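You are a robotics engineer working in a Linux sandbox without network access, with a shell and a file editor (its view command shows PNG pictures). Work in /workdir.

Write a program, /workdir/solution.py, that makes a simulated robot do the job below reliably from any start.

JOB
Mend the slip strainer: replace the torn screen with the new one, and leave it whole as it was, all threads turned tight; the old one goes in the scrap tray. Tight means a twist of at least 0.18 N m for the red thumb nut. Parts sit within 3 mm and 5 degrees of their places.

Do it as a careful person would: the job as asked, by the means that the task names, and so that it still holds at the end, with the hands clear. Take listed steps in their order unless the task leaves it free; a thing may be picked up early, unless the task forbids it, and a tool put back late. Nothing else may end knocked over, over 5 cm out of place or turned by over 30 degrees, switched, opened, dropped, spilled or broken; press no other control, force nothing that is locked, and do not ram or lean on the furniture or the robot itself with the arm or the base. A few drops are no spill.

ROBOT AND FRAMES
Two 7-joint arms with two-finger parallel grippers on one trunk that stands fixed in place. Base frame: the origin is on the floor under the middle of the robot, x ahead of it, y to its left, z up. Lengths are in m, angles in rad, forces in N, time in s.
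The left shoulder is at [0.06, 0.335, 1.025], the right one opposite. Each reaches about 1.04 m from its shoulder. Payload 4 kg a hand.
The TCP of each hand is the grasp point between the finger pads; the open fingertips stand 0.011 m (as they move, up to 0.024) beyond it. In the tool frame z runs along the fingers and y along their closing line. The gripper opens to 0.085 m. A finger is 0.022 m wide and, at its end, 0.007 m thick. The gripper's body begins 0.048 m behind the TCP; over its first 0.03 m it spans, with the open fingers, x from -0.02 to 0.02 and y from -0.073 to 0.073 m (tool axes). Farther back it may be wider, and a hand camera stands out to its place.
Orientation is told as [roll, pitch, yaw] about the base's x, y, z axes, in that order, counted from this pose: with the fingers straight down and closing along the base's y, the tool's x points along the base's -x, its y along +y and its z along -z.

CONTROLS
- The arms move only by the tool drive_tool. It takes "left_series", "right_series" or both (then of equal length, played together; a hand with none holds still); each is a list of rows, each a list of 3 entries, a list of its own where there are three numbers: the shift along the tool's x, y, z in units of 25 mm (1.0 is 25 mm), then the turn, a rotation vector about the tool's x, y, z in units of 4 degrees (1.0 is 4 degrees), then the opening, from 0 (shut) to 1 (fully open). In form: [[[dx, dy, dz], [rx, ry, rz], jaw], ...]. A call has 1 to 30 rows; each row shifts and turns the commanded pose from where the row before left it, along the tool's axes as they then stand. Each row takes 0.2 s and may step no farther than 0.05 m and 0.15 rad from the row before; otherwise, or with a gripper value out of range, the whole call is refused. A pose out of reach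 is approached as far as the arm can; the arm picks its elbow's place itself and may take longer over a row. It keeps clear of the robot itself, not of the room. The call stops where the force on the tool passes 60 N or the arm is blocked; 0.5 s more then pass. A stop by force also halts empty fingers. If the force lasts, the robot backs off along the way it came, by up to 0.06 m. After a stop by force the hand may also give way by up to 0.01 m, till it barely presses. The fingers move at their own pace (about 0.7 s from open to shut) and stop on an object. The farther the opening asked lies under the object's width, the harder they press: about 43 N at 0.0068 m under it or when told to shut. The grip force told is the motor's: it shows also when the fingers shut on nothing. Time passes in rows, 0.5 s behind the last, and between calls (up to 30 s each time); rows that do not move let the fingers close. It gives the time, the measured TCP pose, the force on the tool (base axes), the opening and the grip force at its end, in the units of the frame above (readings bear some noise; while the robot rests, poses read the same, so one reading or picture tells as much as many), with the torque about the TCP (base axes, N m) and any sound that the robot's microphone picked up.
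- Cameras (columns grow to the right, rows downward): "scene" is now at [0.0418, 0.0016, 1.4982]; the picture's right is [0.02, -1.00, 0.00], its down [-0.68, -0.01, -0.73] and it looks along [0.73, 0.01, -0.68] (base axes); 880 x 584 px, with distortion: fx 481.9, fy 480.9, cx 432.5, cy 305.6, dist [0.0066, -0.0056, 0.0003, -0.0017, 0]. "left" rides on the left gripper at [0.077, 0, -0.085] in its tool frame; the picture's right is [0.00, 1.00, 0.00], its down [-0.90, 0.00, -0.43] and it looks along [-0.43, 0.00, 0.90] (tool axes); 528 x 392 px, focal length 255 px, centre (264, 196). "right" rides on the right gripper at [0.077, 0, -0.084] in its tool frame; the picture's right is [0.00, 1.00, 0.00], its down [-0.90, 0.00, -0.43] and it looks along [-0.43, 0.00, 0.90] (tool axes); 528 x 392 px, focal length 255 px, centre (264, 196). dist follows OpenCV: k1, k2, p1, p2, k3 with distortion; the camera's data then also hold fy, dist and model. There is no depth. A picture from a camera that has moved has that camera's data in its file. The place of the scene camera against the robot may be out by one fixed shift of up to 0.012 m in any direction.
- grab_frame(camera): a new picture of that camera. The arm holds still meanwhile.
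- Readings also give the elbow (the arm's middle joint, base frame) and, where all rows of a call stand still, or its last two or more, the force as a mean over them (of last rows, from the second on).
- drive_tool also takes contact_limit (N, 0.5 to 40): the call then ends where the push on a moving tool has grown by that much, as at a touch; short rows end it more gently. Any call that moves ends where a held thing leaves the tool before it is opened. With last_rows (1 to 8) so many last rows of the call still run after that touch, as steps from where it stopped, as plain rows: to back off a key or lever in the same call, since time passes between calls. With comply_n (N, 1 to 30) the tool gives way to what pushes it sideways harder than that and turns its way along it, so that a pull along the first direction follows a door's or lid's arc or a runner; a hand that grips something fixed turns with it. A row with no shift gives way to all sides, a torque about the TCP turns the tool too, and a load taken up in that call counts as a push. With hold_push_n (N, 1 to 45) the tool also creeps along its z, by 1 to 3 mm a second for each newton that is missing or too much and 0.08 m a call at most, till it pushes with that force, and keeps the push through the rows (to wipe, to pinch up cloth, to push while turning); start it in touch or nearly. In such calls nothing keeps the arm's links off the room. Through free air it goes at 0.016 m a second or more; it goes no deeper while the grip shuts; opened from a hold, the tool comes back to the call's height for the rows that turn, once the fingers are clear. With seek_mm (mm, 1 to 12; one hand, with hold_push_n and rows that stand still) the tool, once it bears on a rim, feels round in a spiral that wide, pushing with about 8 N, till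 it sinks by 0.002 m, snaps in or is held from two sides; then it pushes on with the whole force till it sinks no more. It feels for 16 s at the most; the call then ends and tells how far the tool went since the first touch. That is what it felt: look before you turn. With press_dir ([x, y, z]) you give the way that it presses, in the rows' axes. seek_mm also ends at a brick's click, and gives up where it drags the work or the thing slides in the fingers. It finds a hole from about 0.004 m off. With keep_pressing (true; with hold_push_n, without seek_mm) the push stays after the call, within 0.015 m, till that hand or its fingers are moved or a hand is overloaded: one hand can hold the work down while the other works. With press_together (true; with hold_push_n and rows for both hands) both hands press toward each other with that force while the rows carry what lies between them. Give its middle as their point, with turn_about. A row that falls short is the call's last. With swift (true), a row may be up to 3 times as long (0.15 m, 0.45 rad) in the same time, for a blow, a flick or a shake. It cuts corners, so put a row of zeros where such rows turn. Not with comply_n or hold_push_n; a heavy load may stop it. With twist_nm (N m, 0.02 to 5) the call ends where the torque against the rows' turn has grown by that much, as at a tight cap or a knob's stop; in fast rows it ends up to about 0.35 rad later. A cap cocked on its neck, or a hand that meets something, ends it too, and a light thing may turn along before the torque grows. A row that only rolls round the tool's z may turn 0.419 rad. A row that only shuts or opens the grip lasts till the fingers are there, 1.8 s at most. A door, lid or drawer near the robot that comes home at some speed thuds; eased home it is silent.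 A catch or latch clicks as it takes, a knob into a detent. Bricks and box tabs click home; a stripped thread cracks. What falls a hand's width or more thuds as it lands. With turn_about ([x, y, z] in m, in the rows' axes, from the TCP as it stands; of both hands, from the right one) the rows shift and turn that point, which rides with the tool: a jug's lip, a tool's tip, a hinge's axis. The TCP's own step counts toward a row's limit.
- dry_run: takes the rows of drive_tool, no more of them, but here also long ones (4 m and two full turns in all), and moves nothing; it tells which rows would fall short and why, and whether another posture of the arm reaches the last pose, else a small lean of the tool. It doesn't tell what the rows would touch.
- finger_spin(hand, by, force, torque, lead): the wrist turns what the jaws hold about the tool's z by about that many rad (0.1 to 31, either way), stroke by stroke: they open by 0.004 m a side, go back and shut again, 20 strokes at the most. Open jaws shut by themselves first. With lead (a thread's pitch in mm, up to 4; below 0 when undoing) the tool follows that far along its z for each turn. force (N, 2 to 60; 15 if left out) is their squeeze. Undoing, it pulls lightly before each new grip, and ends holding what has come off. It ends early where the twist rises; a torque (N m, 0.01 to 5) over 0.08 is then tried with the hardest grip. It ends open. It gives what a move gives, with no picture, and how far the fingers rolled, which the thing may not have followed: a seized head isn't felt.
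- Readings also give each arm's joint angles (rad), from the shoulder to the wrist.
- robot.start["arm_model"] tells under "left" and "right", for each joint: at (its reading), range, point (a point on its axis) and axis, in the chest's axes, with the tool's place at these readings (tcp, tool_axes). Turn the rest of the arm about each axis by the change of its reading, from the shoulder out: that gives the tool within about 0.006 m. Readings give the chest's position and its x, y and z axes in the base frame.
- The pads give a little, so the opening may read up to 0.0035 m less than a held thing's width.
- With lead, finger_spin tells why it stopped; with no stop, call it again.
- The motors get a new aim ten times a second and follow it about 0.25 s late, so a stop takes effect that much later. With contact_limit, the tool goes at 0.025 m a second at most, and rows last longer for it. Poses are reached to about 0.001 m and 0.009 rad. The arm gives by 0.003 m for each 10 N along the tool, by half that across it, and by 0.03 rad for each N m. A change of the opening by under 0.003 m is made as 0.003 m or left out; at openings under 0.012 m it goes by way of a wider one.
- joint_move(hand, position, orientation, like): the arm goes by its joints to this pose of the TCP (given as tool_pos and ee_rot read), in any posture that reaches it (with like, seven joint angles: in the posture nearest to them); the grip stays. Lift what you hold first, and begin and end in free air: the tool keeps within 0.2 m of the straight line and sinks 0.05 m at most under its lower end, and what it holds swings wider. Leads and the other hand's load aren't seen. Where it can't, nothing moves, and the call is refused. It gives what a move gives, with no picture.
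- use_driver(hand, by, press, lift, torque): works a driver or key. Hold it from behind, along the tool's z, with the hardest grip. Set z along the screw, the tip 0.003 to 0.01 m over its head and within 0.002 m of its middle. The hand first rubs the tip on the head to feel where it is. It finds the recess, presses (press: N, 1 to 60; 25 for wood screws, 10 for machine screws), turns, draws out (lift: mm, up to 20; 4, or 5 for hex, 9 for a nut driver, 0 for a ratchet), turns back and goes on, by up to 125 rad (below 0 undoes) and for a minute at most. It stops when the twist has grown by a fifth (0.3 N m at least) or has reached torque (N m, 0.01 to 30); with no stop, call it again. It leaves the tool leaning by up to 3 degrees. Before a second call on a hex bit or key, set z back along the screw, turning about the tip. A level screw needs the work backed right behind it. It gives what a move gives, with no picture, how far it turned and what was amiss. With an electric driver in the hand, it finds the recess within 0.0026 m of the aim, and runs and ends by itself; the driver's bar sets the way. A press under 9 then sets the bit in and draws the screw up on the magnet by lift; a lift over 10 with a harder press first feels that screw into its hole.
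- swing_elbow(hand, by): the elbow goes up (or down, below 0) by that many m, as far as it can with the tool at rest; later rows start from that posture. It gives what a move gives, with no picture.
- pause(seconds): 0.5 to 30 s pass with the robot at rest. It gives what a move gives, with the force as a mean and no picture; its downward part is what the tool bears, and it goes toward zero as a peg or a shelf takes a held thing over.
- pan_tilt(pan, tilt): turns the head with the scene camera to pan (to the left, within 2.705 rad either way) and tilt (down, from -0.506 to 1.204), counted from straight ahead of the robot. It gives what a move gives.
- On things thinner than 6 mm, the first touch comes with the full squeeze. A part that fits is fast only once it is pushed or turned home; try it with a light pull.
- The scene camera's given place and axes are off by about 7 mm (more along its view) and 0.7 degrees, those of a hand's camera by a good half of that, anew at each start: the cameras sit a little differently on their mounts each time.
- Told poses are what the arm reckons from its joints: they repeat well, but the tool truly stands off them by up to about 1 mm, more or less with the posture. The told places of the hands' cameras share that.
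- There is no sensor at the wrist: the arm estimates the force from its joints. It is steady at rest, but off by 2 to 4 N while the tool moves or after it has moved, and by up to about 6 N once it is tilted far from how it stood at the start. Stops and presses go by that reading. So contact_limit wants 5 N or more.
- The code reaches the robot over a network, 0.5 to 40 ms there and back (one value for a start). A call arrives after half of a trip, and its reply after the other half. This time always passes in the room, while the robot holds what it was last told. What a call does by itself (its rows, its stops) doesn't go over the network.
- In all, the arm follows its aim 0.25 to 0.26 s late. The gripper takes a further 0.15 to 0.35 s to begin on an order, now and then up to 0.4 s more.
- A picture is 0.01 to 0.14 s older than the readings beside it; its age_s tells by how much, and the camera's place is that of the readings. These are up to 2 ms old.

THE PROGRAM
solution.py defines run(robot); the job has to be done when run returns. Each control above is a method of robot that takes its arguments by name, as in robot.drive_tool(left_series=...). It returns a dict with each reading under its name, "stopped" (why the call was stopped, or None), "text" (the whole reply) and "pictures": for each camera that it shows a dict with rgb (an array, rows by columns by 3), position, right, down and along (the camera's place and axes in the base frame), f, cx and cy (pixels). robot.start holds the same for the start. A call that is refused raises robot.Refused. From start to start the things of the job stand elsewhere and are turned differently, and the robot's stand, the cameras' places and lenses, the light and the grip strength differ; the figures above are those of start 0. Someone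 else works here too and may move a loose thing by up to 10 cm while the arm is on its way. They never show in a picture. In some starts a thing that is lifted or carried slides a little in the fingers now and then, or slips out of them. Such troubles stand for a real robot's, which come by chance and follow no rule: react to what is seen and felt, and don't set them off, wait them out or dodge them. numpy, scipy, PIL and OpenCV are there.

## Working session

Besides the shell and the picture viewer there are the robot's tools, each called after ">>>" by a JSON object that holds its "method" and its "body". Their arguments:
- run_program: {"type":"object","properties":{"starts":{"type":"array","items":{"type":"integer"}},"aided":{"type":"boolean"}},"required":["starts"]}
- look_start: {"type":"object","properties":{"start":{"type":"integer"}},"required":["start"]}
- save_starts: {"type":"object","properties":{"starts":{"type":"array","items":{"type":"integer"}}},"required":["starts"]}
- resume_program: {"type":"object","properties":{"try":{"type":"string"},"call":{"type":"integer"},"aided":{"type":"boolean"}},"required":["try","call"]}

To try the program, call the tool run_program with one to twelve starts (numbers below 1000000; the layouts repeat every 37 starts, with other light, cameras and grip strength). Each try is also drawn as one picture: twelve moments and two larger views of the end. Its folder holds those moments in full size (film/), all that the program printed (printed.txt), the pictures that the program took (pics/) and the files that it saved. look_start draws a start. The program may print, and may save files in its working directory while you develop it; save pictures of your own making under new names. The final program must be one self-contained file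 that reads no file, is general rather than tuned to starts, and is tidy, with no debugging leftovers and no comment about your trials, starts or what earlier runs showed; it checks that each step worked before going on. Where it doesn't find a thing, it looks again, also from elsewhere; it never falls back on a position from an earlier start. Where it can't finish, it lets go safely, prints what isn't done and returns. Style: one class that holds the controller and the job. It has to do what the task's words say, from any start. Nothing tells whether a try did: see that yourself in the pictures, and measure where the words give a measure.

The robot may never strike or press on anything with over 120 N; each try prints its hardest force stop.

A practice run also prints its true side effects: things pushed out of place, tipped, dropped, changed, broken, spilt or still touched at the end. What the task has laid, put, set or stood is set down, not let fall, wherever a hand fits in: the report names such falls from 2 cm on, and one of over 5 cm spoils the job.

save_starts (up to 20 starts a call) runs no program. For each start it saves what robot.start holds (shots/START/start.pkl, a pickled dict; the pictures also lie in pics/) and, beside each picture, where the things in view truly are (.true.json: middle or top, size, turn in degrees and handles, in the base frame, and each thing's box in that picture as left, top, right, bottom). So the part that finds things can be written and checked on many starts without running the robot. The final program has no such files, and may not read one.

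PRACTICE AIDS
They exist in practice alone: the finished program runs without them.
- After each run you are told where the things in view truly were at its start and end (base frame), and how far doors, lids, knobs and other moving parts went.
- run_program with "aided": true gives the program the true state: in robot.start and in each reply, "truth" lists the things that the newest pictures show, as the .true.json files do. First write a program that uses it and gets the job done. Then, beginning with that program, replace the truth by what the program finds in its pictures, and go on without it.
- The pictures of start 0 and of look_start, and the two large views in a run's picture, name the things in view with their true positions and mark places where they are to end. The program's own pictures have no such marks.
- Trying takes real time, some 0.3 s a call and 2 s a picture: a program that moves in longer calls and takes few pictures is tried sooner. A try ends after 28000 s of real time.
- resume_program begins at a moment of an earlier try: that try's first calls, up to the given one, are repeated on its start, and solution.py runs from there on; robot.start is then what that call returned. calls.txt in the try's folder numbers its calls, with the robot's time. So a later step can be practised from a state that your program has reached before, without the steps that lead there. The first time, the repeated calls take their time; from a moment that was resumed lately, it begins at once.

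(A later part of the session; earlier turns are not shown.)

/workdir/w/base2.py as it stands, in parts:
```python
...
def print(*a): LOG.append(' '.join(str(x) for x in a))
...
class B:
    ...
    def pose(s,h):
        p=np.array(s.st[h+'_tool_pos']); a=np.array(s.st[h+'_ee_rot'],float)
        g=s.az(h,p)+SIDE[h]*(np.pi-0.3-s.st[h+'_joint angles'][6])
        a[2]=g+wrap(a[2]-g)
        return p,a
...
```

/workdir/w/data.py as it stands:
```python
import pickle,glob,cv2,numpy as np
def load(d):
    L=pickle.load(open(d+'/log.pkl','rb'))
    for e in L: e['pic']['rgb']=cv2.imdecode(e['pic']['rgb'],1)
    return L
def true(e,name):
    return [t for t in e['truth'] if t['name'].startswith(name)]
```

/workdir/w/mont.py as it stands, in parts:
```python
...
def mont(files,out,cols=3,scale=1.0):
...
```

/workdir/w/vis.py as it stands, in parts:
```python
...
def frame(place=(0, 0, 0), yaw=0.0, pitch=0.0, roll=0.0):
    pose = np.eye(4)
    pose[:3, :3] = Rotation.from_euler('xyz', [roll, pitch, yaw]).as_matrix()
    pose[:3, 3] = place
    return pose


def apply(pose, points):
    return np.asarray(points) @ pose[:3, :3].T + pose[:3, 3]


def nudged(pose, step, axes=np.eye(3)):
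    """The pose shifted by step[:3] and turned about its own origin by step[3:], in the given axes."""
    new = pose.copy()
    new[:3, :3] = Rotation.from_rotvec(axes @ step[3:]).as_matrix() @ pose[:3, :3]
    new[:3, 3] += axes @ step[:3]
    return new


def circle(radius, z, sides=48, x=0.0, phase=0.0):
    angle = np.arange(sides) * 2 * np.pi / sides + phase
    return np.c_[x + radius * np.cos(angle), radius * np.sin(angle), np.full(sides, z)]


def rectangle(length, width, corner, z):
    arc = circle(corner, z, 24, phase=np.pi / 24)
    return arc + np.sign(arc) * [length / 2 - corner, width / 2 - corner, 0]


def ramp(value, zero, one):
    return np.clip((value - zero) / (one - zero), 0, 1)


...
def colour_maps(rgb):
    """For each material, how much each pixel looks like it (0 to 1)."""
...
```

View /workdir/w/a.png

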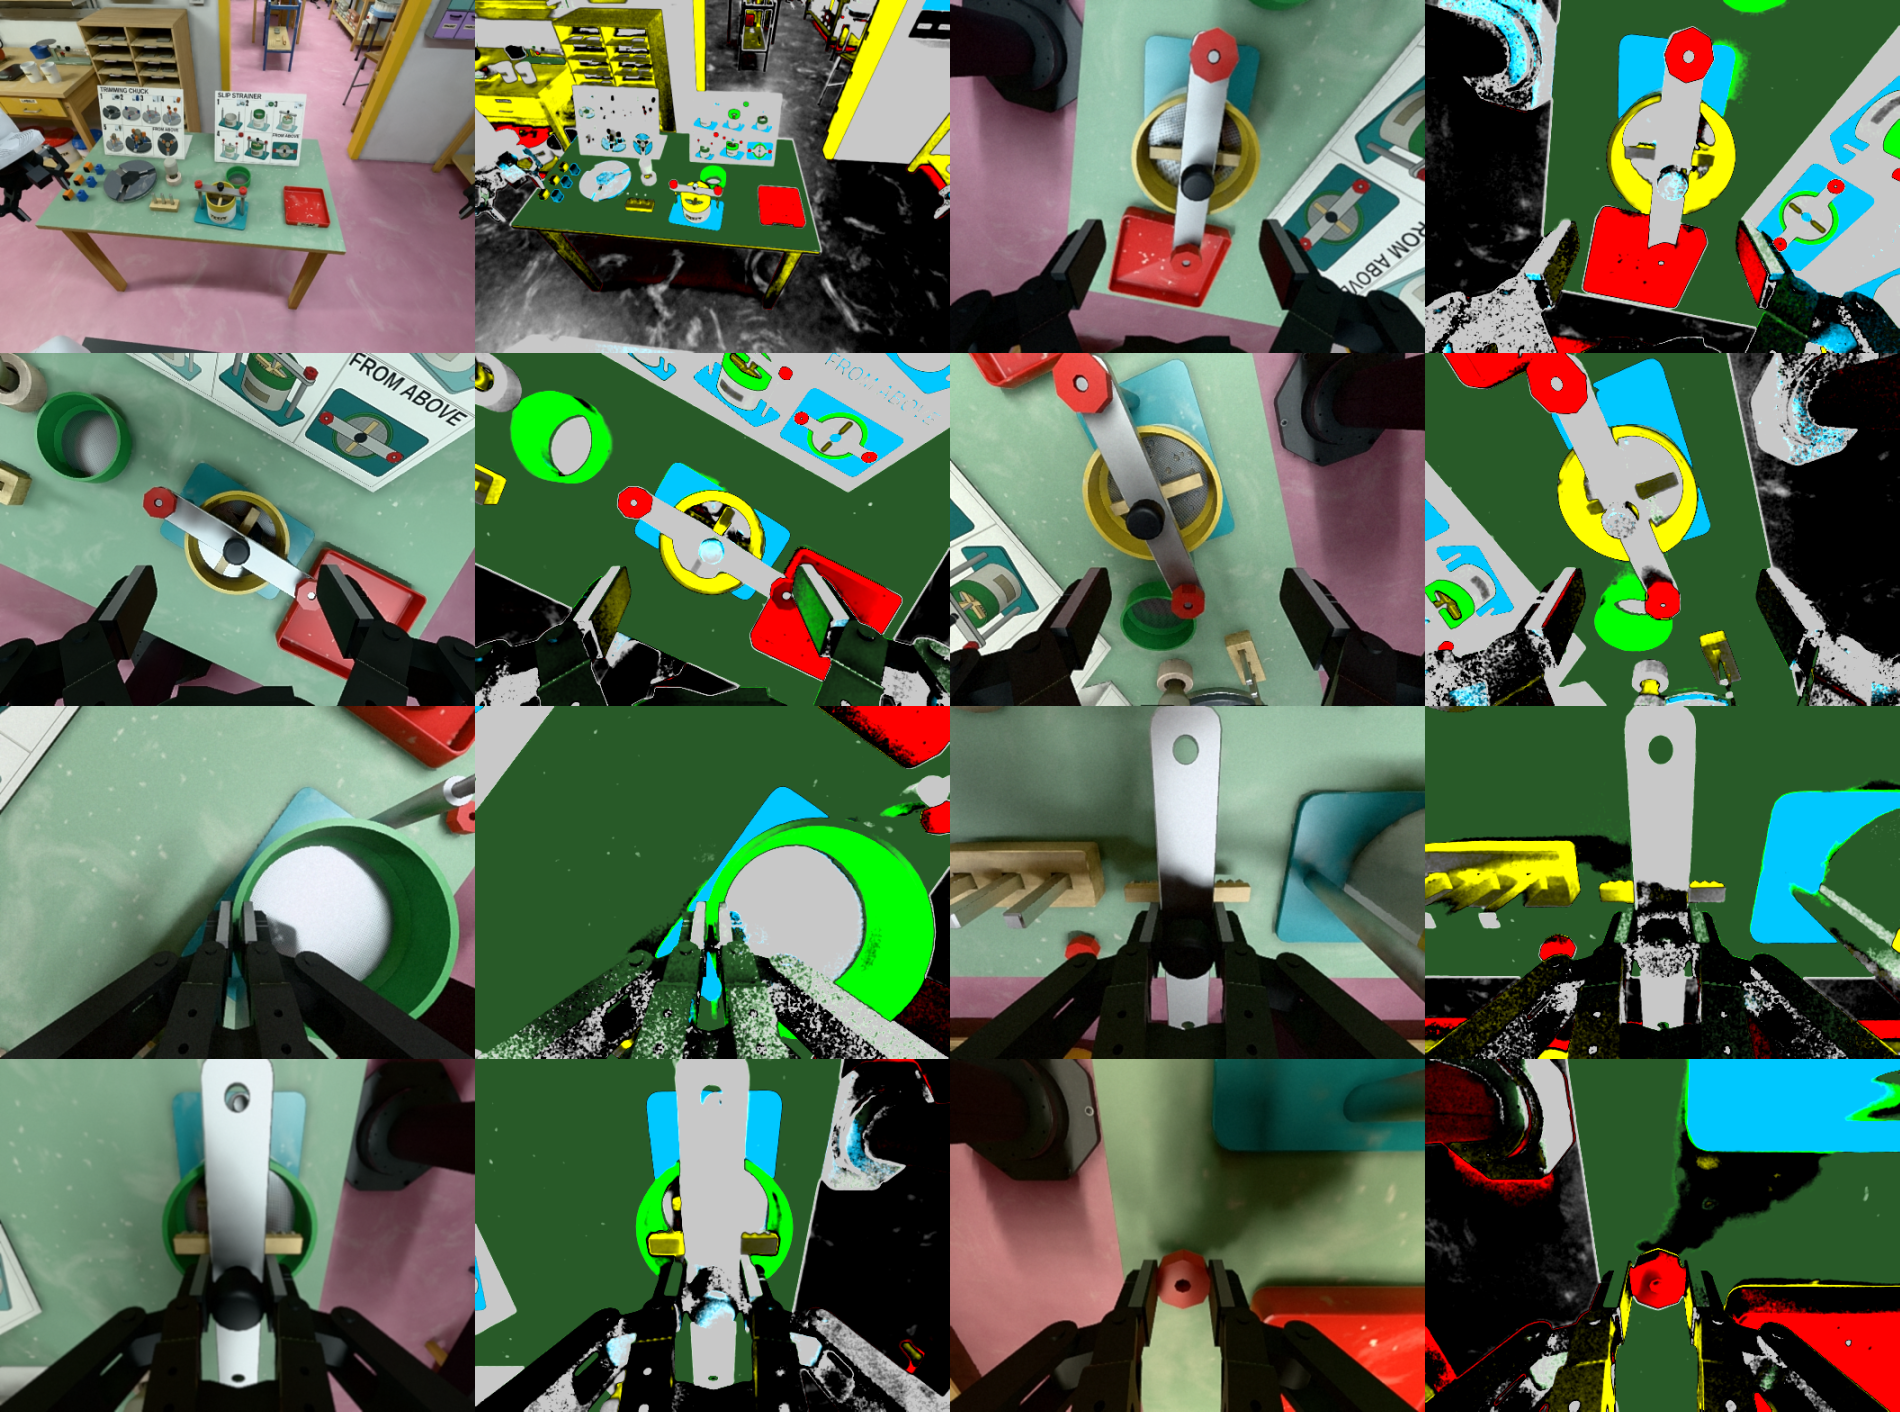

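```bash
cd /workdir && cat >> w/vis.py <<'E'


def make_view(picture, correction=np.eye(4), gripper=()):
    """A picture with its camera's pose, its colour maps and a mask of what the gripper leaves visible."""
    given = np.eye(4)
    given[:3] = np.c_[picture['right'], picture['down'], picture['along'], picture['position']]
    view = Record(given=given, pose=given @ correction, image=picture['rgb'].astype(np.float32),
                  maps=colour_maps(picture['rgb']), focal=np.array([picture['f'], picture.get('fy', picture['f'])]),
                  centre=np.array([picture['cx'], picture['cy']]) - PIX, dist=picture.get('dist'))
    clear = np.ones(view.image.shape[:2], np.uint8)
    for corners in gripper:
        cv2.fillConvexPoly(clear, cv2.convexHull(project(view, corners).astype(np.int32)), 0)
    view.clear = cv2.erode(clear, np.ones((7, 7), np.uint8), borderValue=0).astype(np.float32)
    return view
PIX=0.5


def project(view, points, camera=None):
    camera = view.pose if camera is None else camera
    local = (points - camera[:3, 3]) @ camera[:3, :3]
    plane = np.clip(local[..., :2] / np.maximum(local[..., 2:], 0.005), -8, 8)
    if view.dist is not None:
        k1, k2, p1, p2 = view.dist[:4]
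        x, y = np.moveaxis(np.clip(plane, -1.3, 1.3), -1, 0)
        r2 = x * x + y * y
        plane = plane + np.stack([x * r2 * (k1 + k2 * r2) + 2 * p1 * x * y + p2 * (r2 + 2 * x * x),
                                  y * r2 * (k1 + k2 * r2) + 2 * p2 * x * y + p1 * (r2 + 2 * y * y)], -1)
    return plane * view.focal + view.centre


def sample(layer, pixels):
    grid = pixels.astype(np.float32).reshape(len(pixels), -1, 2)
    return cv2.remap(layer, grid, None, cv2.INTER_LINEAR).reshape(pixels.shape[:-1] + layer.shape[2:])


def convex_outline(view, pose, corners):
    """Points along the silhouette of a convex body, in its own frame, and their outward normals in the picture."""
    pixels = project(view, apply(pose, corners))
    first = cv2.convexHull(pixels.astype(np.float32), returnPoints=False).ravel()
    second = np.roll(first, -1)
    sides = pixels[second] - pixels[first]
    lengths = np.linalg.norm(sides, axis=1) + 1e-9
    ends = np.cumsum(lengths)
    along = (np.arange(n := int(np.clip(ends[-1] / 3, 12, 300))) + 0.5) * ends[-1] / n
    side = np.searchsorted(ends, along)
    rest = ((ends[side] - along) / lengths[side])[:, None]
    points = corners[first[side]] * rest + corners[second[side]] * (1 - rest)
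    return points, sides[side][:, ::-1] * [1, -1] / lengths[side, None]


def outline(view, pose, feature):
    """The visible part of a feature's outline. A hole's outline is what can be seen through all of its loops."""
    if feature.kind != 'hole':
        points, normals = convex_outline(view, pose, np.vstack(feature.loops))
    else:
        points, normals = [], []
        for loop in feature.loops:
            rim, outward = convex_outline(view, pose, loop)
            keep = np.ones(len(rim), bool)
            for other in feature.loops:
                if other is not loop:
                    polygon = project(view, apply(pose, other)).astype(np.float32)
                    keep &= [cv2.pointPolygonTest(polygon, tuple(p), False) > 0 for p in project(view, apply(pose, rim))]
            points.append(rim[keep])
            normals.append(-outward[keep])
        points, normals = np.vstack(points), np.vstack(normals)
    if len(points):
        keep = sample(view.clear, project(view, apply(pose, points))) > 0.9
        points, normals = points[keep], normals[keep]
    return points, normals


def find_edges(view, pixels, normals, colour, span):
    """Along each normal, the offset of the likeliest edge of that colour within span pixels, and its weight."""
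    offsets = np.arange(-span - 3, span + 3.1, 0.5)
    line = pixels[:, None] + offsets[:, None] * normals[:, None]
    sideways = normals[:, None, ::-1] * [1, -1]
    profile = sum(sample(view.image, line + k * sideways) for k in (-1, 0, 1)) / 3
    count = len(offsets) - 12

    def at(values, shift):
        return values[:, 6 + shift:6 + shift + count]

    slope = np.linalg.norm(profile[:, 2:] - profile[:, :-2], axis=2)
    before, here, after = (at(slope, k) for k in (-2, -1, 0))
    contrast = np.linalg.norm(at(profile, 3) - at(profile, -3), axis=2) / (np.linalg.norm(at(profile, 0), axis=2) + 60)
    weight = (here >= before) * (here > after) * ramp(contrast, 0.04, 0.14) * ramp(here, 3, 8)
    weight = weight * at(sample(view.clear, line), 0)
    if colour:
        evidence = sample(view.maps[colour], line)
        step = (at(evidence, -3) + at(evidence, -5) - at(evidence, 3) - at(evidence, 5)) / 2
        weight = weight * ramp(step, 0.1, 0.6)
    sharpest = here / (cv2.dilate(here, np.ones((1, 11), np.uint8)) + 1e-6)
    best = np.argmax(weight * sharpest * np.exp(-0.7 * (offsets[6:-6] / span) ** 2), axis=1)
    row = np.arange(len(pixels))
    before, here, after = before[row, best], here[row, best], after[row, best]
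    fraction = np.clip((after - before) / np.maximum(2 * (2 * here - before - after), 1e-6), -0.5, 0.5)
    return offsets[6 + best] + 0.5 * fraction, weight[row, best]


def fit(views, bodies, spans=(8, 5, 3, 2, 2), camera_sigma=None):
    """Moves each body, within its sigma, until its outlines lie on the pictures' edges. With camera_sigma the
    camera's mount is adjusted too. Sets each body's pose, score (share of outline found) and support (points)."""
    sigma = np.concatenate([body.sigma for body in bodies] + [np.zeros(6) if camera_sigma is None else camera_sigma])
    free = np.flatnonzero(sigma)
    starts = [body.pose for body in bodies]
    cameras = [view.pose for view in views]
    x = np.zeros(len(sigma))

    def placed(x):
        steps = x.reshape(-1, 6)
        return ([nudged(start, step, body.axes) for start, step, body in zip(starts, steps, bodies)],
                [camera @ nudged(np.eye(4), steps[-1]) for camera in cameras])

    def misses(x):
        poses, mounts = placed(x)
        return np.concatenate([((project(views[v], apply(poses[b], points), mounts[v]) - edge) * normals).sum(1)
                               for v, b, points, normals, edge, _ in matches])

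    for span in spans:
        poses, mounts = placed(x)
        matches = []
        for v, view in enumerate(views):
            view.pose = mounts[v]
            for b, body in enumerate(bodies):
                for feature in body.shape.features:
                    if feature.colour or span <= 4:
                        points, normals = outline(view, poses[b], feature)
                        if len(points):
                            pixels = project(view, apply(poses[b], points))
                            offset, weight = find_edges(view, pixels, normals, feature.colour, span)
                            matches.append((v, b, points, normals, pixels + offset[:, None] * normals, weight))
        if not matches:
            break
        weights = np.concatenate([match[5] for match in matches])
        base, miss = x.copy(), misses(x)
        jacobian = np.stack([(misses(x + 1e-5 * np.eye(len(x))[k]) - miss) / 1e-5 * sigma[k] for k in free], 1)
        for scale in np.geomspace(span, max(span / 6, 0.4), 8):
            left = miss + jacobian @ ((x - base)[free] / sigma[free])
            trust = 0.3 * weights / (1 + (left / scale) ** 2) ** 2 / max(scale, 1)
            normal = jacobian.T @ (jacobian * trust[:, None]) + np.eye(len(free))
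            x[free] -= sigma[free] * np.linalg.solve(normal, jacobian.T @ (trust * left) + x[free] / sigma[free])
    poses, mounts = placed(x)
    for view, mount in zip(views, mounts):
        view.pose = mount
    spread = np.zeros(len(sigma))
    found, owner = np.zeros(0), np.zeros(0)
    if matches:
        spread[free] = np.sqrt(np.diag(np.linalg.inv(normal))) * sigma[free]
        found = weights * (np.abs(misses(x)) < 1.2)
        owner = np.concatenate([np.full(len(match[5]), match[1]) for match in matches])
    for b, body in enumerate(bodies):
        body.pose, body.support, body.spread = poses[b], found[owner == b].sum(), spread[6 * b:6 * b + 6]
        body.score = body.support / max((owner == b).sum(), 12)
    fit.matches=matches; fit.miss=misses(x) if matches else None
    return nudged(np.eye(4), x[-6:])


def finger_tip(width):
    """How far the fingertips stand beyond the TCP at this opening."""
    return np.sqrt(0.0568 ** 2 - (width / 2 - 0.0054) ** 2) - 0.032


def gripper_solids(width):
    """The gripper at this opening, as the corners of convex solids in the tool frame."""
    half, tip = width / 2, finger_tip(width)

    def solid(*sections):
        return np.array([(x, y, z) for depth, inner, outer, z in sections for x in (-depth, depth) for y in (inner, outer)])

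    finger = [solid((0.011, half, half + 0.008, tip), (0.011, half, half + 0.008, tip - 0.038)),
              solid((0.011, half + 0.004, half + 0.013, tip - 0.018), (0.014, half + 0.002, half + 0.027, tip - 0.047)),
              solid((0.02, half + 0.001, half + 0.013, tip - 0.045), (0.02, 0.007, 0.02, -0.085)),
              solid((0.014, half + 0.012, half + 0.03, tip - 0.044), (0.014, 0.045, 0.066 + 0.15 * half, -0.092))]
    return finger + [part * [1, -1, 1] for part in finger] + [solid((0.038, -0.045, 0.045, -0.08), (0.038, -0.045, 0.045, -0.085))]


def feature(kind, colour, *loops):
    return Record(kind=kind, colour=colour, loops=loops)


def screen_shape(colour, r=0.0575, ri=0.053, step=0.008, rs=0.052, rm=0.047, zm=0.004):
    return Record(features=[feature('solid', colour, circle(r, 0.02), circle(r, step - 0.02), circle(rs, -0.02)),
                            feature('hole', colour, circle(ri, 0.02), circle(rm, zm - 0.02)),
                            feature('solid', None, circle(r, 0.02)), feature('solid', None, circle(ri, 0.02))])


def nut_shape(r=0.0152, h=0.008, b=0.0044):
    return Record(features=[feature('solid', 'red', circle(r, h, 8, phase=np.pi / 8), circle(r, -h, 8, phase=np.pi / 8)),
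                            feature('solid', None, circle(b, h, 16))])


def stand_shape(l=0.21, w=0.13, c=0.01, h=0.008):
    return Record(features=[feature('solid', 'teal', rectangle(l, w, c, 0), rectangle(l, w, c, h))])


def bridge_shape(l=0.2, w=0.028, c=0.008, t=0.006, b=0.0052, k=0.013, kz=0.026, k0=0.01):
    return Record(features=[feature('solid', 'grey', rectangle(l, w, c, 0), rectangle(l, w, c, -t))]
                  + [feature('hole', 'grey', circle(b, 0, 16, x), circle(b, -t, 16, x)) for x in (-0.085, 0.085)]
                  + [feature('solid', 'black', circle(k, k0, 24), circle(k, kz - 0.002, 24), circle(k - 0.002, kz, 24))])


def tray_shape(l=0.17, c=0.01, h=0.028, lb=0.17):
    return Record(features=[feature('solid', 'red', rectangle(lb, lb, c, 0), rectangle(l, l, c, h))])
E
cat > w/dv.py <<'E'
import sys; sys.path.insert(0,'w')
from data import *; from mont import mont
import vis; from vis import *
R0=np.diag([-1.,1,-1,1])
def tool(e,h=None):
    h=h or e['cam']; r,p,y=e['state'][h+'_ee_rot']; return frame(e['state'][h+'_tool_pos'],y,p,r)@R0
def view(e,D=np.eye(4)):
    g=[apply(tool(e),s) for s in gripper_solids(e['state'][e['cam']+'_grip_width'])] if e['cam']!='scene' else ()
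    return make_view(e['pic'],D,g)
def body(shape,pose,sigma,axes=np.eye(3)): return Record(shape=shape,pose=pose,sigma=np.array(sigma,float),axes=axes)
def tp(t,dz=0): return frame(np.array(t['centre'])+[0,0,dz],np.radians(t['yaw']))
def draw(v,bodies,k=2,mask=True):
    im=cv2.resize(v.image.astype(np.uint8)[...,::-1],None,fx=k,fy=k,interpolation=cv2.INTER_CUBIC)
    if mask:
        cs,_=cv2.findContours(cv2.resize(v.clear,None,fx=k,fy=k).astype(np.uint8),cv2.RETR_LIST,cv2.CHAIN_APPROX_NONE); cv2.drawContours(im,cs,-1,(255,0,255),1)
    for b in bodies:
        for f in b.shape.features:
            P,N=outline(v,b.pose,f)
            if not len(P): continue
            px=project(v,apply(b.pose,P)); o,w=find_edges(v,px,N,f.colour,2)
            for p,oo,ww in zip(px,o,w):
                cv2.circle(im,tuple(np.round(((p+0.5)*k-0.5)*16).astype(int)),16,(255,0,0) if ww>0.4 and abs(oo)<1.2 else (0,0,0) if ww<=0.4 else (0,128,255),-1,cv2.LINE_AA,4)
    return im
E
cat > w/t5.py <<'E'
from dv import *
import time
L=load('runs/007_start111'); T=L[0]['truth']
E=[e for e in L if e['cam']=='right' and e['tag']=='cal']
V=[view(e) for e in E]
g=lambda n:[t for t in T if t['name'].startswith(n)]
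s=[.01,.01,0,0,0,.05]
B=[body(stand_shape(),tp(g('str')[0],-0.071),s),body(screen_shape('yellow'),tp(g('torn')[0]),[.01,.01,0,0,0,0]),body(screen_shape('green'),tp(g('new')[0]),[.01,.01,0,0,0,0]),body(bridge_shape(),tp(g('brush')[0],0.015),s)]+[body(nut_shape(),tp(t),[.01,.01,0,0,0,.3]) for t in g('red')]+[body(tray_shape(),frame([.65,-.228,.74]),s)]
t=time.time(); D=fit(V,B,(12,8,5,3,2,2),np.array([.004]*3+[.007]*3)); print(time.time()-t)
print(D[:3,3]*1000,np.degrees(Rotation.from_matrix(D[:3,:3]).as_rotvec()))
for b in B: print(np.round(b.pose[:3,3],4),round(np.degrees(np.arctan2(b.pose[1,0],b.pose[0,0])),2),round(b.score,2),int(b.support))
mont([draw(v,B) for v in V],'w/a.png',2,0.95)
E
cd /workdir && PYTHONPATH=w python3 w/t5.py
```

```text
Traceback (most recent call last):
  File "/workdir/w/t5.py", line 1, in <module>
    from dv import *
  File "/workdir/w/dv.py", line 2, in <module>
    from data import *; from mont import mont
    ^^^^^^^^^^^^^^^^^^
  File "/workdir/w/data.py", line 1, in <module>
    import pickle,glob,cv2,numpy as np
ModuleNotFoundError: No module named 'cv2'
```

View /workdir/w/a.png

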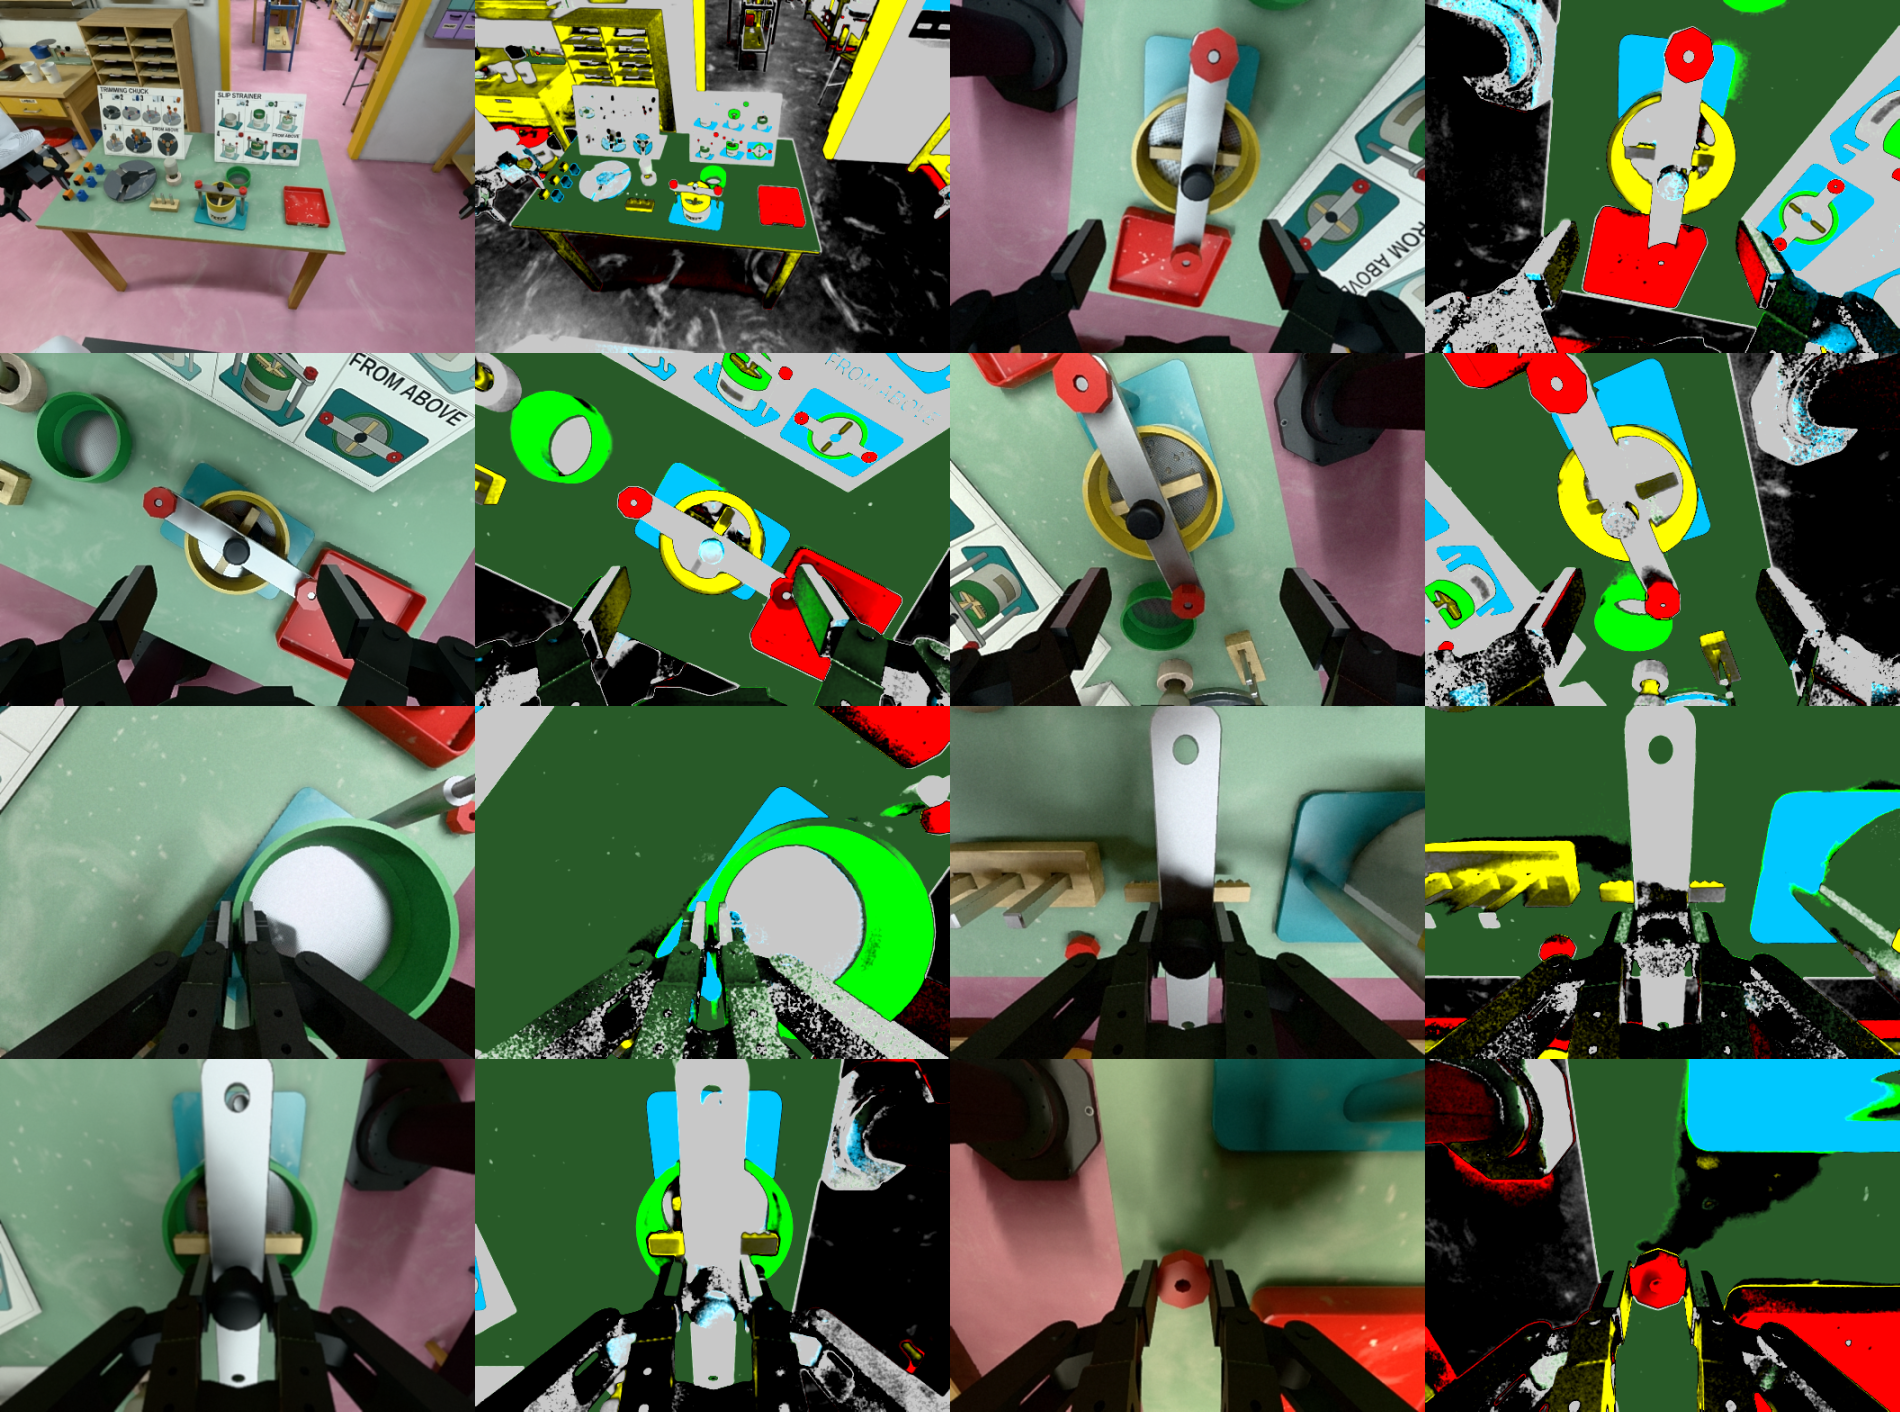

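```bash
cd /workdir && python3 w/t5.py
```

```text
Traceback (most recent call last):
  File "/workdir/w/t5.py", line 5, in <module>
    V=[view(e) for e in E]
       ~~~~^^^
  File "/workdir/w/dv.py", line 8, in view
    g=[apply(tool(e),s) for s in gripper_solids(e['state'][e['cam']+'_grip_width'])] if e['cam']!='scene' else ()
                                                ~~~~~~~~~~^^^^^^^^^^^^^^^^^^^^^^^^
KeyError: 'right_grip_width'
```

```bash
cd /workdir && python3 - <<'E'
import sys; sys.path.insert(0,'w')
from data import *
L=load('runs/007_start111'); print(L[1]['state']); print(L[0]['state'].keys())
E
head -c 700 runs/007_start111/calls.txt; ls runs/007_start111 runs/007_start111/pics | head -20
```

```text
{'stopped': None, 'taken': ''}
dict_keys(['stopped', 'taken'])
1 2.8 s drive_tool
2 6.1 s drive_tool
3 7.2 s pan_tilt
4 7.2 s grab_frame
5 12.2 s drive_tool
6 12.2 s grab_frame
7 18.8 s drive_tool
8 19.9 s drive_tool
9 19.9 s grab_frame
10 23.3 s drive_tool
11 23.3 s grab_frame
12 26.2 s drive_tool
13 26.3 s grab_frame
14 27.8 s drive_tool
15 27.8 s grab_frame
16 29.6 s drive_tool
17 106.9 s finger_spin
18 178.7 s finger_spin
19 248.8 s finger_spin
20 249.9 s drive_tool
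21 249.9 s grab_frame
22 253.8 s drive_tool
23 255.8 s drive_tool
24 255.8 s grab_frame
25 259.7 s drive_tool
26 261.6 s drive_tool
27 263.1 s drive_tool
28 263.1 s grab_frame
29 265.3 s drive_tool
30 269.0 s drive_tool
31 273.5 s drive_tool
32 273.6 s grab_frame
33 280.1 s drive_tool
34runs/007_start111:
calls.txt
film
film.png
log.pkl
log.txt
pics
printed.txt
solution.py

runs/007_start111/pics:
000_left.json
000_left.png
000_right.json
000_right.png
000_scene.json
000_scene.png
005_scene.json
005_scene.png
007_right.json
```

```bash
cd /workdir && cat > w/data.py <<'E'
import pickle,glob,cv2,re,numpy as np
def load(d):
    L=pickle.load(open(d+'/log.pkl','rb'))
    for e in L: e['pic']['rgb']=cv2.imdecode(e['pic']['rgb'],1)
    if 'left_tool_pos' in L[0]['state']: return L
    calls=[int(l.split()[0]) for l in open(d+'/calls.txt') if 'grab_frame' in l]
    try: txt=open(d+'/log.txt').read()
    except: txt=open(d+'/printed.txt').read()
    rows=[(int(m[1]),m[2],eval(m[3]),eval(m[4]),float(m[5])) for m in re.finditer(r'^\s*(\d+) ([lr]) .*? t [\d.]+ (\[.*?\]) (\[.*?\]) .*? w ([-\d.]+)',txt,re.M)]
    for e,n in zip(L,calls):
        for k,h,p,a,w in rows:
            if k<n:
                h={'l':'left','r':'right'}[h]; e['state'].update({h+'_tool_pos':p,h+'_ee_rot':a,h+'_grip_width':w})
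    return L
def true(e,name):
    return [t for t in e['truth'] if t['name'].startswith(name)]
E
python3 w/t5.py
```

```text
0.5667972564697266
[2.69895963 0.55908407 5.85416766] [ 0.46027448 -0.24814785 -0.04929192]
[0.5999 0.0441 0.74  ] -90.06 0.32 247
[0.5991 0.0453 0.827 ] -90.0 0.63 1344
[0.7682 0.1289 0.76  ] 48.0 0.88 1358
[0.5988 0.0455 0.868 ] -90.4 0.34 357
[0.5992 0.129  0.876 ] -73.67 0.63 162
[ 0.5987 -0.0385  0.876 ] -82.84 0.37 93
[ 0.6479 -0.2242  0.74  ] -0.14 0.45 137
```

View /workdir/w/a.png

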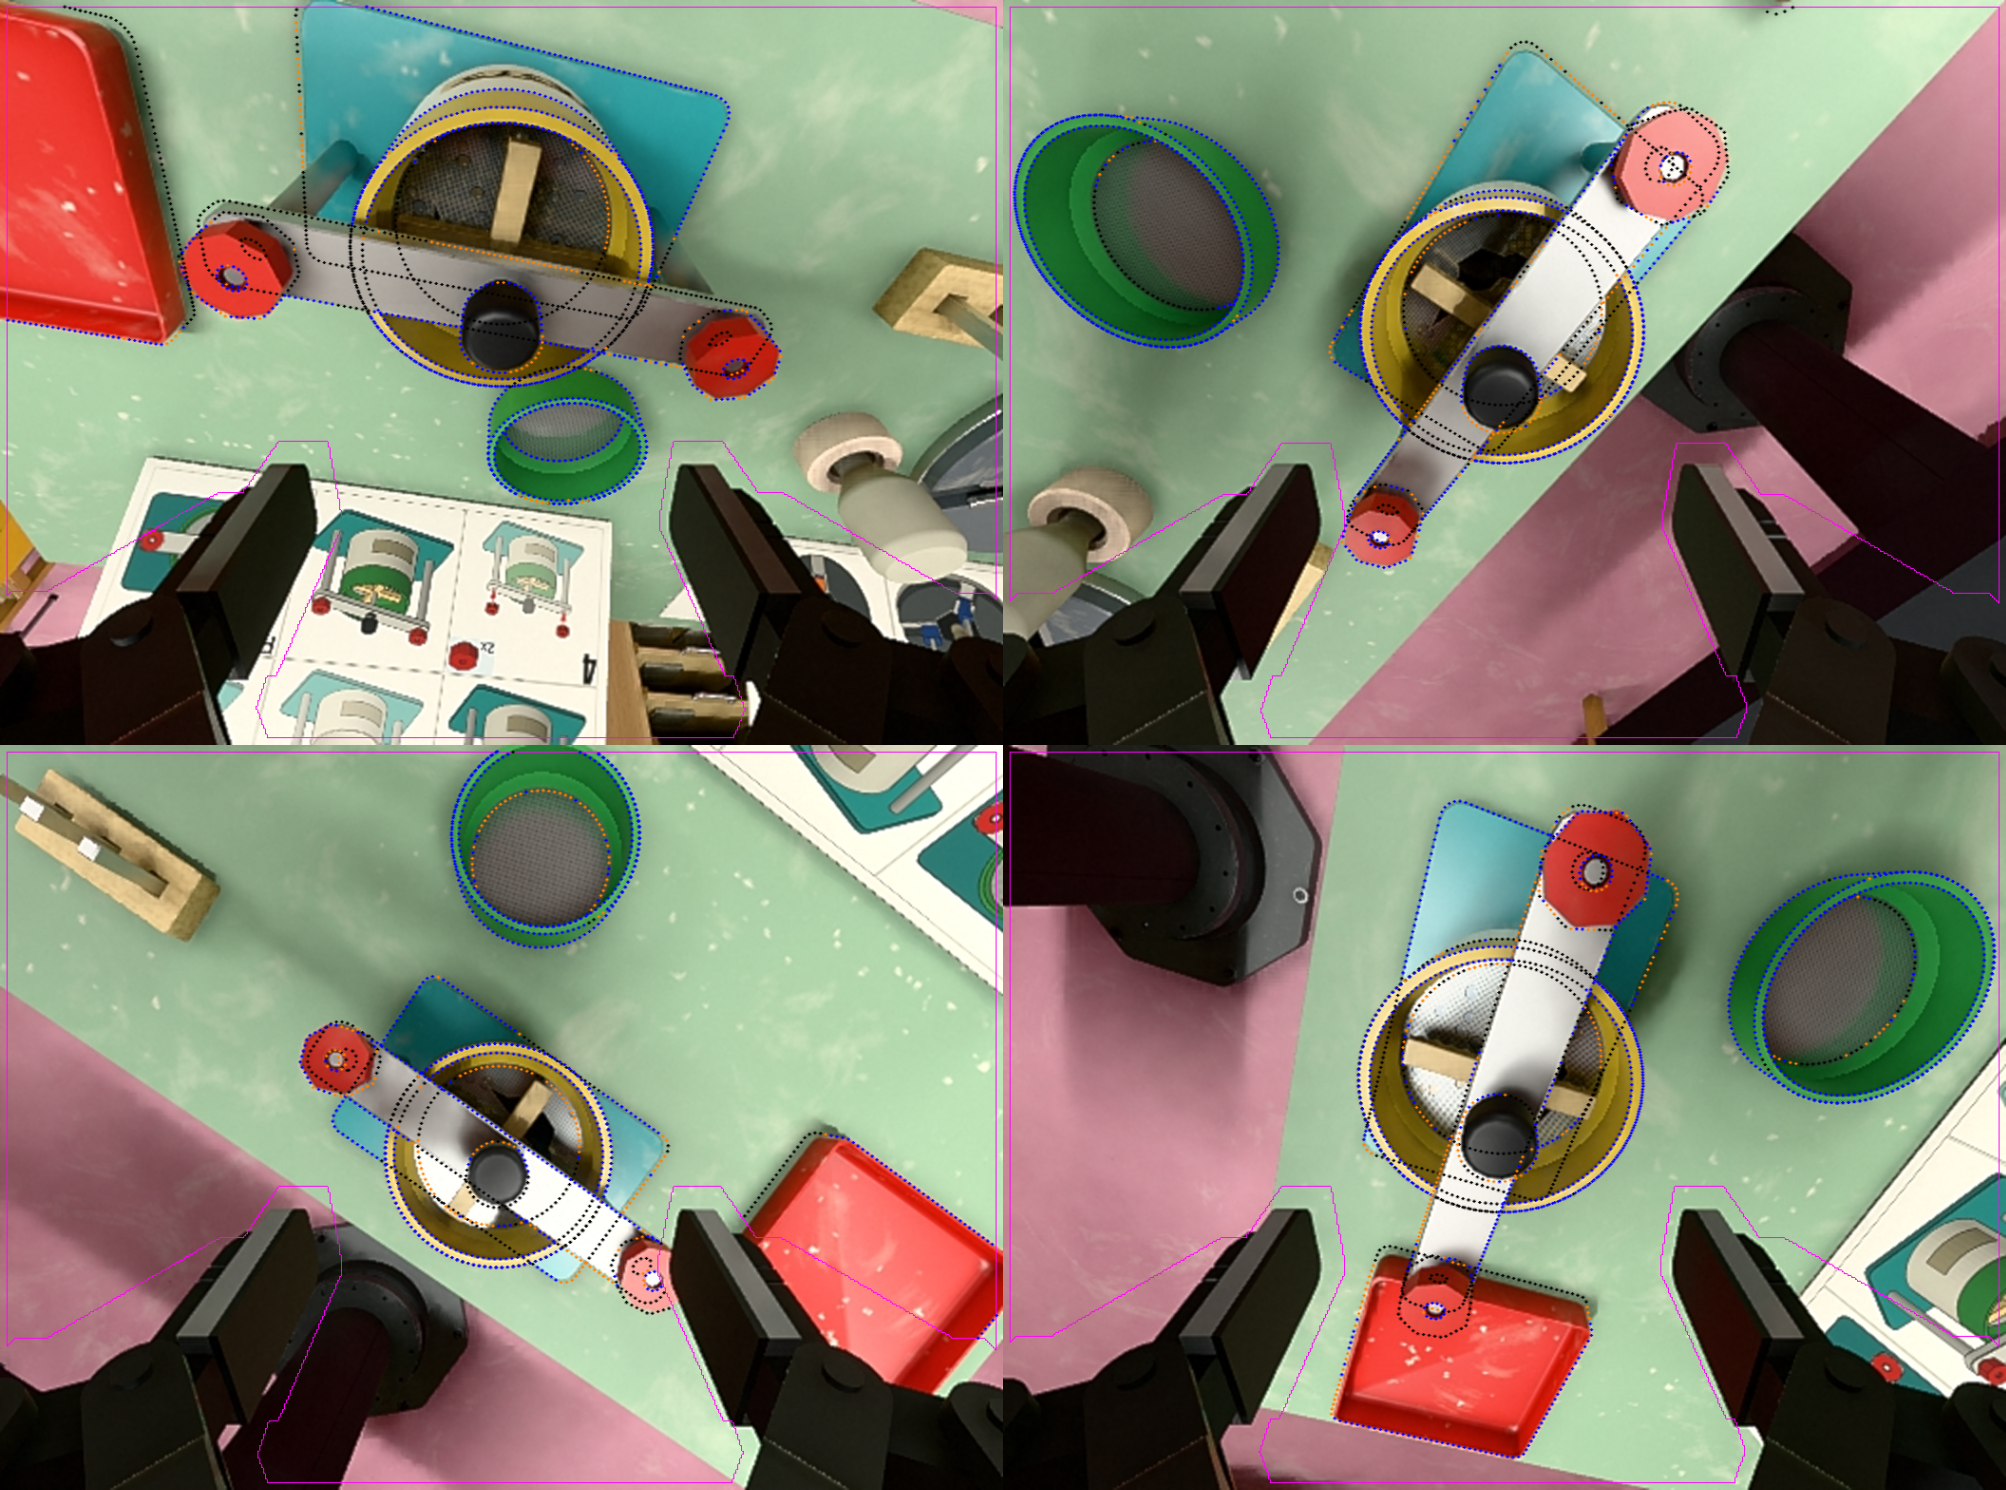

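```bash
cd /workdir && sed -i 's/circle(r, h, 8, phase=np.pi \/ 8), circle(r, -h, 8, phase=np.pi \/ 8)/circle(r, h, 8), circle(r, -h, 8)/' w/vis.py && cat > w/t6.py <<'E'
from dv import *
import inspect,time
from scipy.spatial import cKDTree
F=dict(stand=stand_shape,screen=screen_shape,nut=nut_shape,bridge=bridge_shape,tray=tray_shape)
P={k:{n:p.default for n,p in inspect.signature(f).parameters.items() if p.default is not inspect._empty} for k,f in F.items()}
P['nut']['r']=0.0148; P['bridge']['t']=0.004; P['tray']['lb']=0.16; P['stand']['h']=0.006
def mk(b): return F[b.kind](*b.args,**P[b.kind])
S=[]
for run in (111,222,259,37):
  L=load('runs/007_start%d'%run); T=L[0]['truth']
  for h in ('right','left'):
    E=[e for e in L if e['cam']==h and e['tag'] in('cal',)]
    if h=='left': E+=[e for e in L if e['tag']=='over bridge'][:1]+[e for e in L if e['tag']=='at bridge'][:1]
    g=lambda n:[t for t in T if t['name'].startswith(n)]
    s=[.01,.01,0,0,0,.05]
    def bb(kind,args,pose,s):
        b=body(None,pose,s); b.kind=kind; b.args=args; b.shape=mk(b); return b
    B=[bb('stand',(),tp(g('str')[0],-0.071),s),bb('screen',('yellow',),tp(g('torn')[0]),[.01,.01,0,0,0,0]),bb('screen',('green',),tp(g('new')[0]),[.01,.01,0,0,0,0]),bb('bridge',(),tp(g('brush')[0],0.015),s)]+[bb('nut',(),tp(t),[.01,.01,0,0,0,.3]) for t in g('red') if h=='right']+[bb('tray',(),frame([.65,-.228,.74]),s)]
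    V=[view(e) for e in E]
    for v in V: v.maps={k:m for k,m in v.maps.items() if k not in('wood','table')}
    S.append((V,B,run,h))
for it in range(7):
    A={k:[] for k in F}
    for V,B,run,h in S:
        for b in B: b.shape=mk(b)
        fit(V,B,(10,6,4,3,2) if it==0 else (3,2),np.array([.004]*3+[.007]*3))
        if it==6:
            D=np.linalg.inv(V[0].given)@V[0].pose
            print(run,h,np.round(D[:3,3]*1000,1),np.round(np.degrees(Rotation.from_matrix(D[:3,:3]).as_rotvec()),2),[np.round(b.pose[:2,3]*1000,1).tolist() for b in B[:5]])
        for v in V:
            for b in B:
                pert=[]
                for n in P[b.kind]:
                    P[b.kind][n]+=3e-4; pert.append(mk(b)); P[b.kind][n]-=3e-4
                for i,f in enumerate(b.shape.features):
                    X,N=outline(v,b.pose,f)
                    if len(X)<4: continue
                    px=project(v,apply(b.pose,X)); o,w=find_edges(v,px,N,f.colour,4 if it<3 else 2); J=[]
                    for sh in pert:
                        X2,N2=outline(v,b.pose,sh.features[i])
                        if len(X2)==0: J.append(0*o); continue
                        p2=project(v,apply(b.pose,X2)); d,j=cKDTree(p2).query(px)
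                        J.append(np.clip(((p2[j]-px)*N2[j]).sum(1),-1.5,1.5)*(d<3)/3e-4)
                    A[b.kind].append(np.c_[np.array(J).T,o,w])
    for k in F:
        M=np.vstack(A[k]); J,o,w=M[:,:-2],M[:,-2],M[:,-1]; x=np.zeros(J.shape[1])
        for sc in (2,1,1,.7,.5):
            t=w/(1+((o-J@x)/sc)**2)**2; x=np.linalg.solve(J.T@(J*t[:,None])+np.eye(len(x))*3e6,J.T@(t*o))
        for n,d in zip(P[k],x):
            if (k,n) not in (('screen','r'),('nut','h')): P[k][n]+=d
            elif it==6: print('fixed',k,n,round(d*1000,2))
        if it in(3,6): print(k,{n:round(v*1000,1) for n,v in P[k].items()},'med',round(float(np.median(abs(o[w>.5]))),2))
V,B,_,_=S[0]; V2,B2,_,_=S[3]
mont([draw(V[0],B),draw(V[3],B),draw(V2[0],B2),draw(V2[5],B2)],'w/a.png',2,0.9)
E
time python3 w/t6.py
```

```text
stand {'l': np.float64(208.8), 'w': np.float64(129.2), 'c': np.float64(12.8), 'h': np.float64(6.5)} med 0.26
screen {'r': 57.5, 'ri': np.float64(53.3), 'step': np.float64(8.7), 'rs': np.float64(51.3), 'rm': np.float64(48.8), 'zm': np.float64(4.0)} med 0.17
nut {'r': np.float64(14.8), 'h': 8.0, 'b': np.float64(3.2)} med 0.47
bridge {'l': np.float64(198.0), 'w': np.float64(26.7), 'c': np.float64(8.5), 't': np.float64(2.3), 'b': np.float64(5.3), 'k': np.float64(12.5), 'kz': np.float64(24.6), 'k0': np.float64(8.7)} med 0.35
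tray {'l': np.float64(168.6), 'c': np.float64(9.6), 'h': np.float64(27.6), 'lb': np.float64(159.4)} med 0.32
111 right [2.7 0.5 5.7] [ 0.46 -0.25 -0.03] [[599.3, 45.4], [599.1, 45.4], [768.4, 129.0], [599.3, 45.4], [599.3, 129.6]]
111 left [ 0.6  3.1 -3.7] [ 0.06 -0.25  0.14] [[599.0, 45.5], [598.7, 45.4], [767.8, 129.6], [598.9, 45.6], [649.9, -225.7]]
222 right [ 2.  -2.3 -1.5] [-0.47  0.24 -0.22] [[598.0, 45.4], [598.0, 45.6], [766.8, 129.9], [598.1, 45.6], [598.0, 129.8]]
222 left [-0.3  3.1 -1.7] [-0.11  0.08 -0.2 ] [[598.4, 45.6], [598.5, 45.5], [767.4, 130.5], [598.5, 45.6], [649.7, -225.4]]
259 right [1.9 2.4 7.5] [ 0.07  0.19 -0.1 ] [[599.0, 44.7], [598.9, 45.0], [767.8, 129.2], [599.0, 45.1], [598.8, 129.1]]
259 left [-2.6  0.4 12.7] [0.2  0.42 0.32] [[597.8, 45.9], [597.6, 45.7], [767.1, 129.1], [597.8, 45.9], [646.9, -225.5]]
37 right [-1.3  1.3 -5.6] [0.03 0.07 0.1 ] [[598.4, 46.0], [598.3, 45.9], [767.4, 130.0], [598.4, 45.9], [598.2, 130.0]]
37 left [-1.4  5.5  3.1] [ 0.41 -0.19 -0.27] [[598.9, 45.8], [598.8, 45.8], [767.8, 130.6], [598.9, 46.1], [650.8, -226.3]]
stand {'l': np.float64(208.8), 'w': np.float64(129.1), 'c': np.float64(12.9), 'h': np.float64(6.7)} med 0.26
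fixed screen r 0.04
screen {'r': 57.5, 'ri': np.float64(53.3), 'step': np.float64(8.8), 'rs': np.float64(51.2), 'rm': np.float64(48.8), 'zm': np.float64(4.0)} med 0.17
fixed nut h -0.54
nut {'r': np.float64(14.8), 'h': 8.0, 'b': np.float64(3.3)} med 0.44
bridge {'l': np.float64(197.7), 'w': np.float64(26.7), 'c': np.float64(8.4), 't': np.float64(2.3), 'b': np.float64(5.3), 'k': np.float64(12.4), 'kz': np.float64(24.6), 'k0': np.float64(8.9)} med 0.34
tray {'l': np.float64(168.1), 'c': np.float64(9.2), 'h': np.float64(27.4), 'lb': np.float64(160.0)} med 0.29
real	0m36.590s
user	0m48.759s
sys	0m0.806s
```

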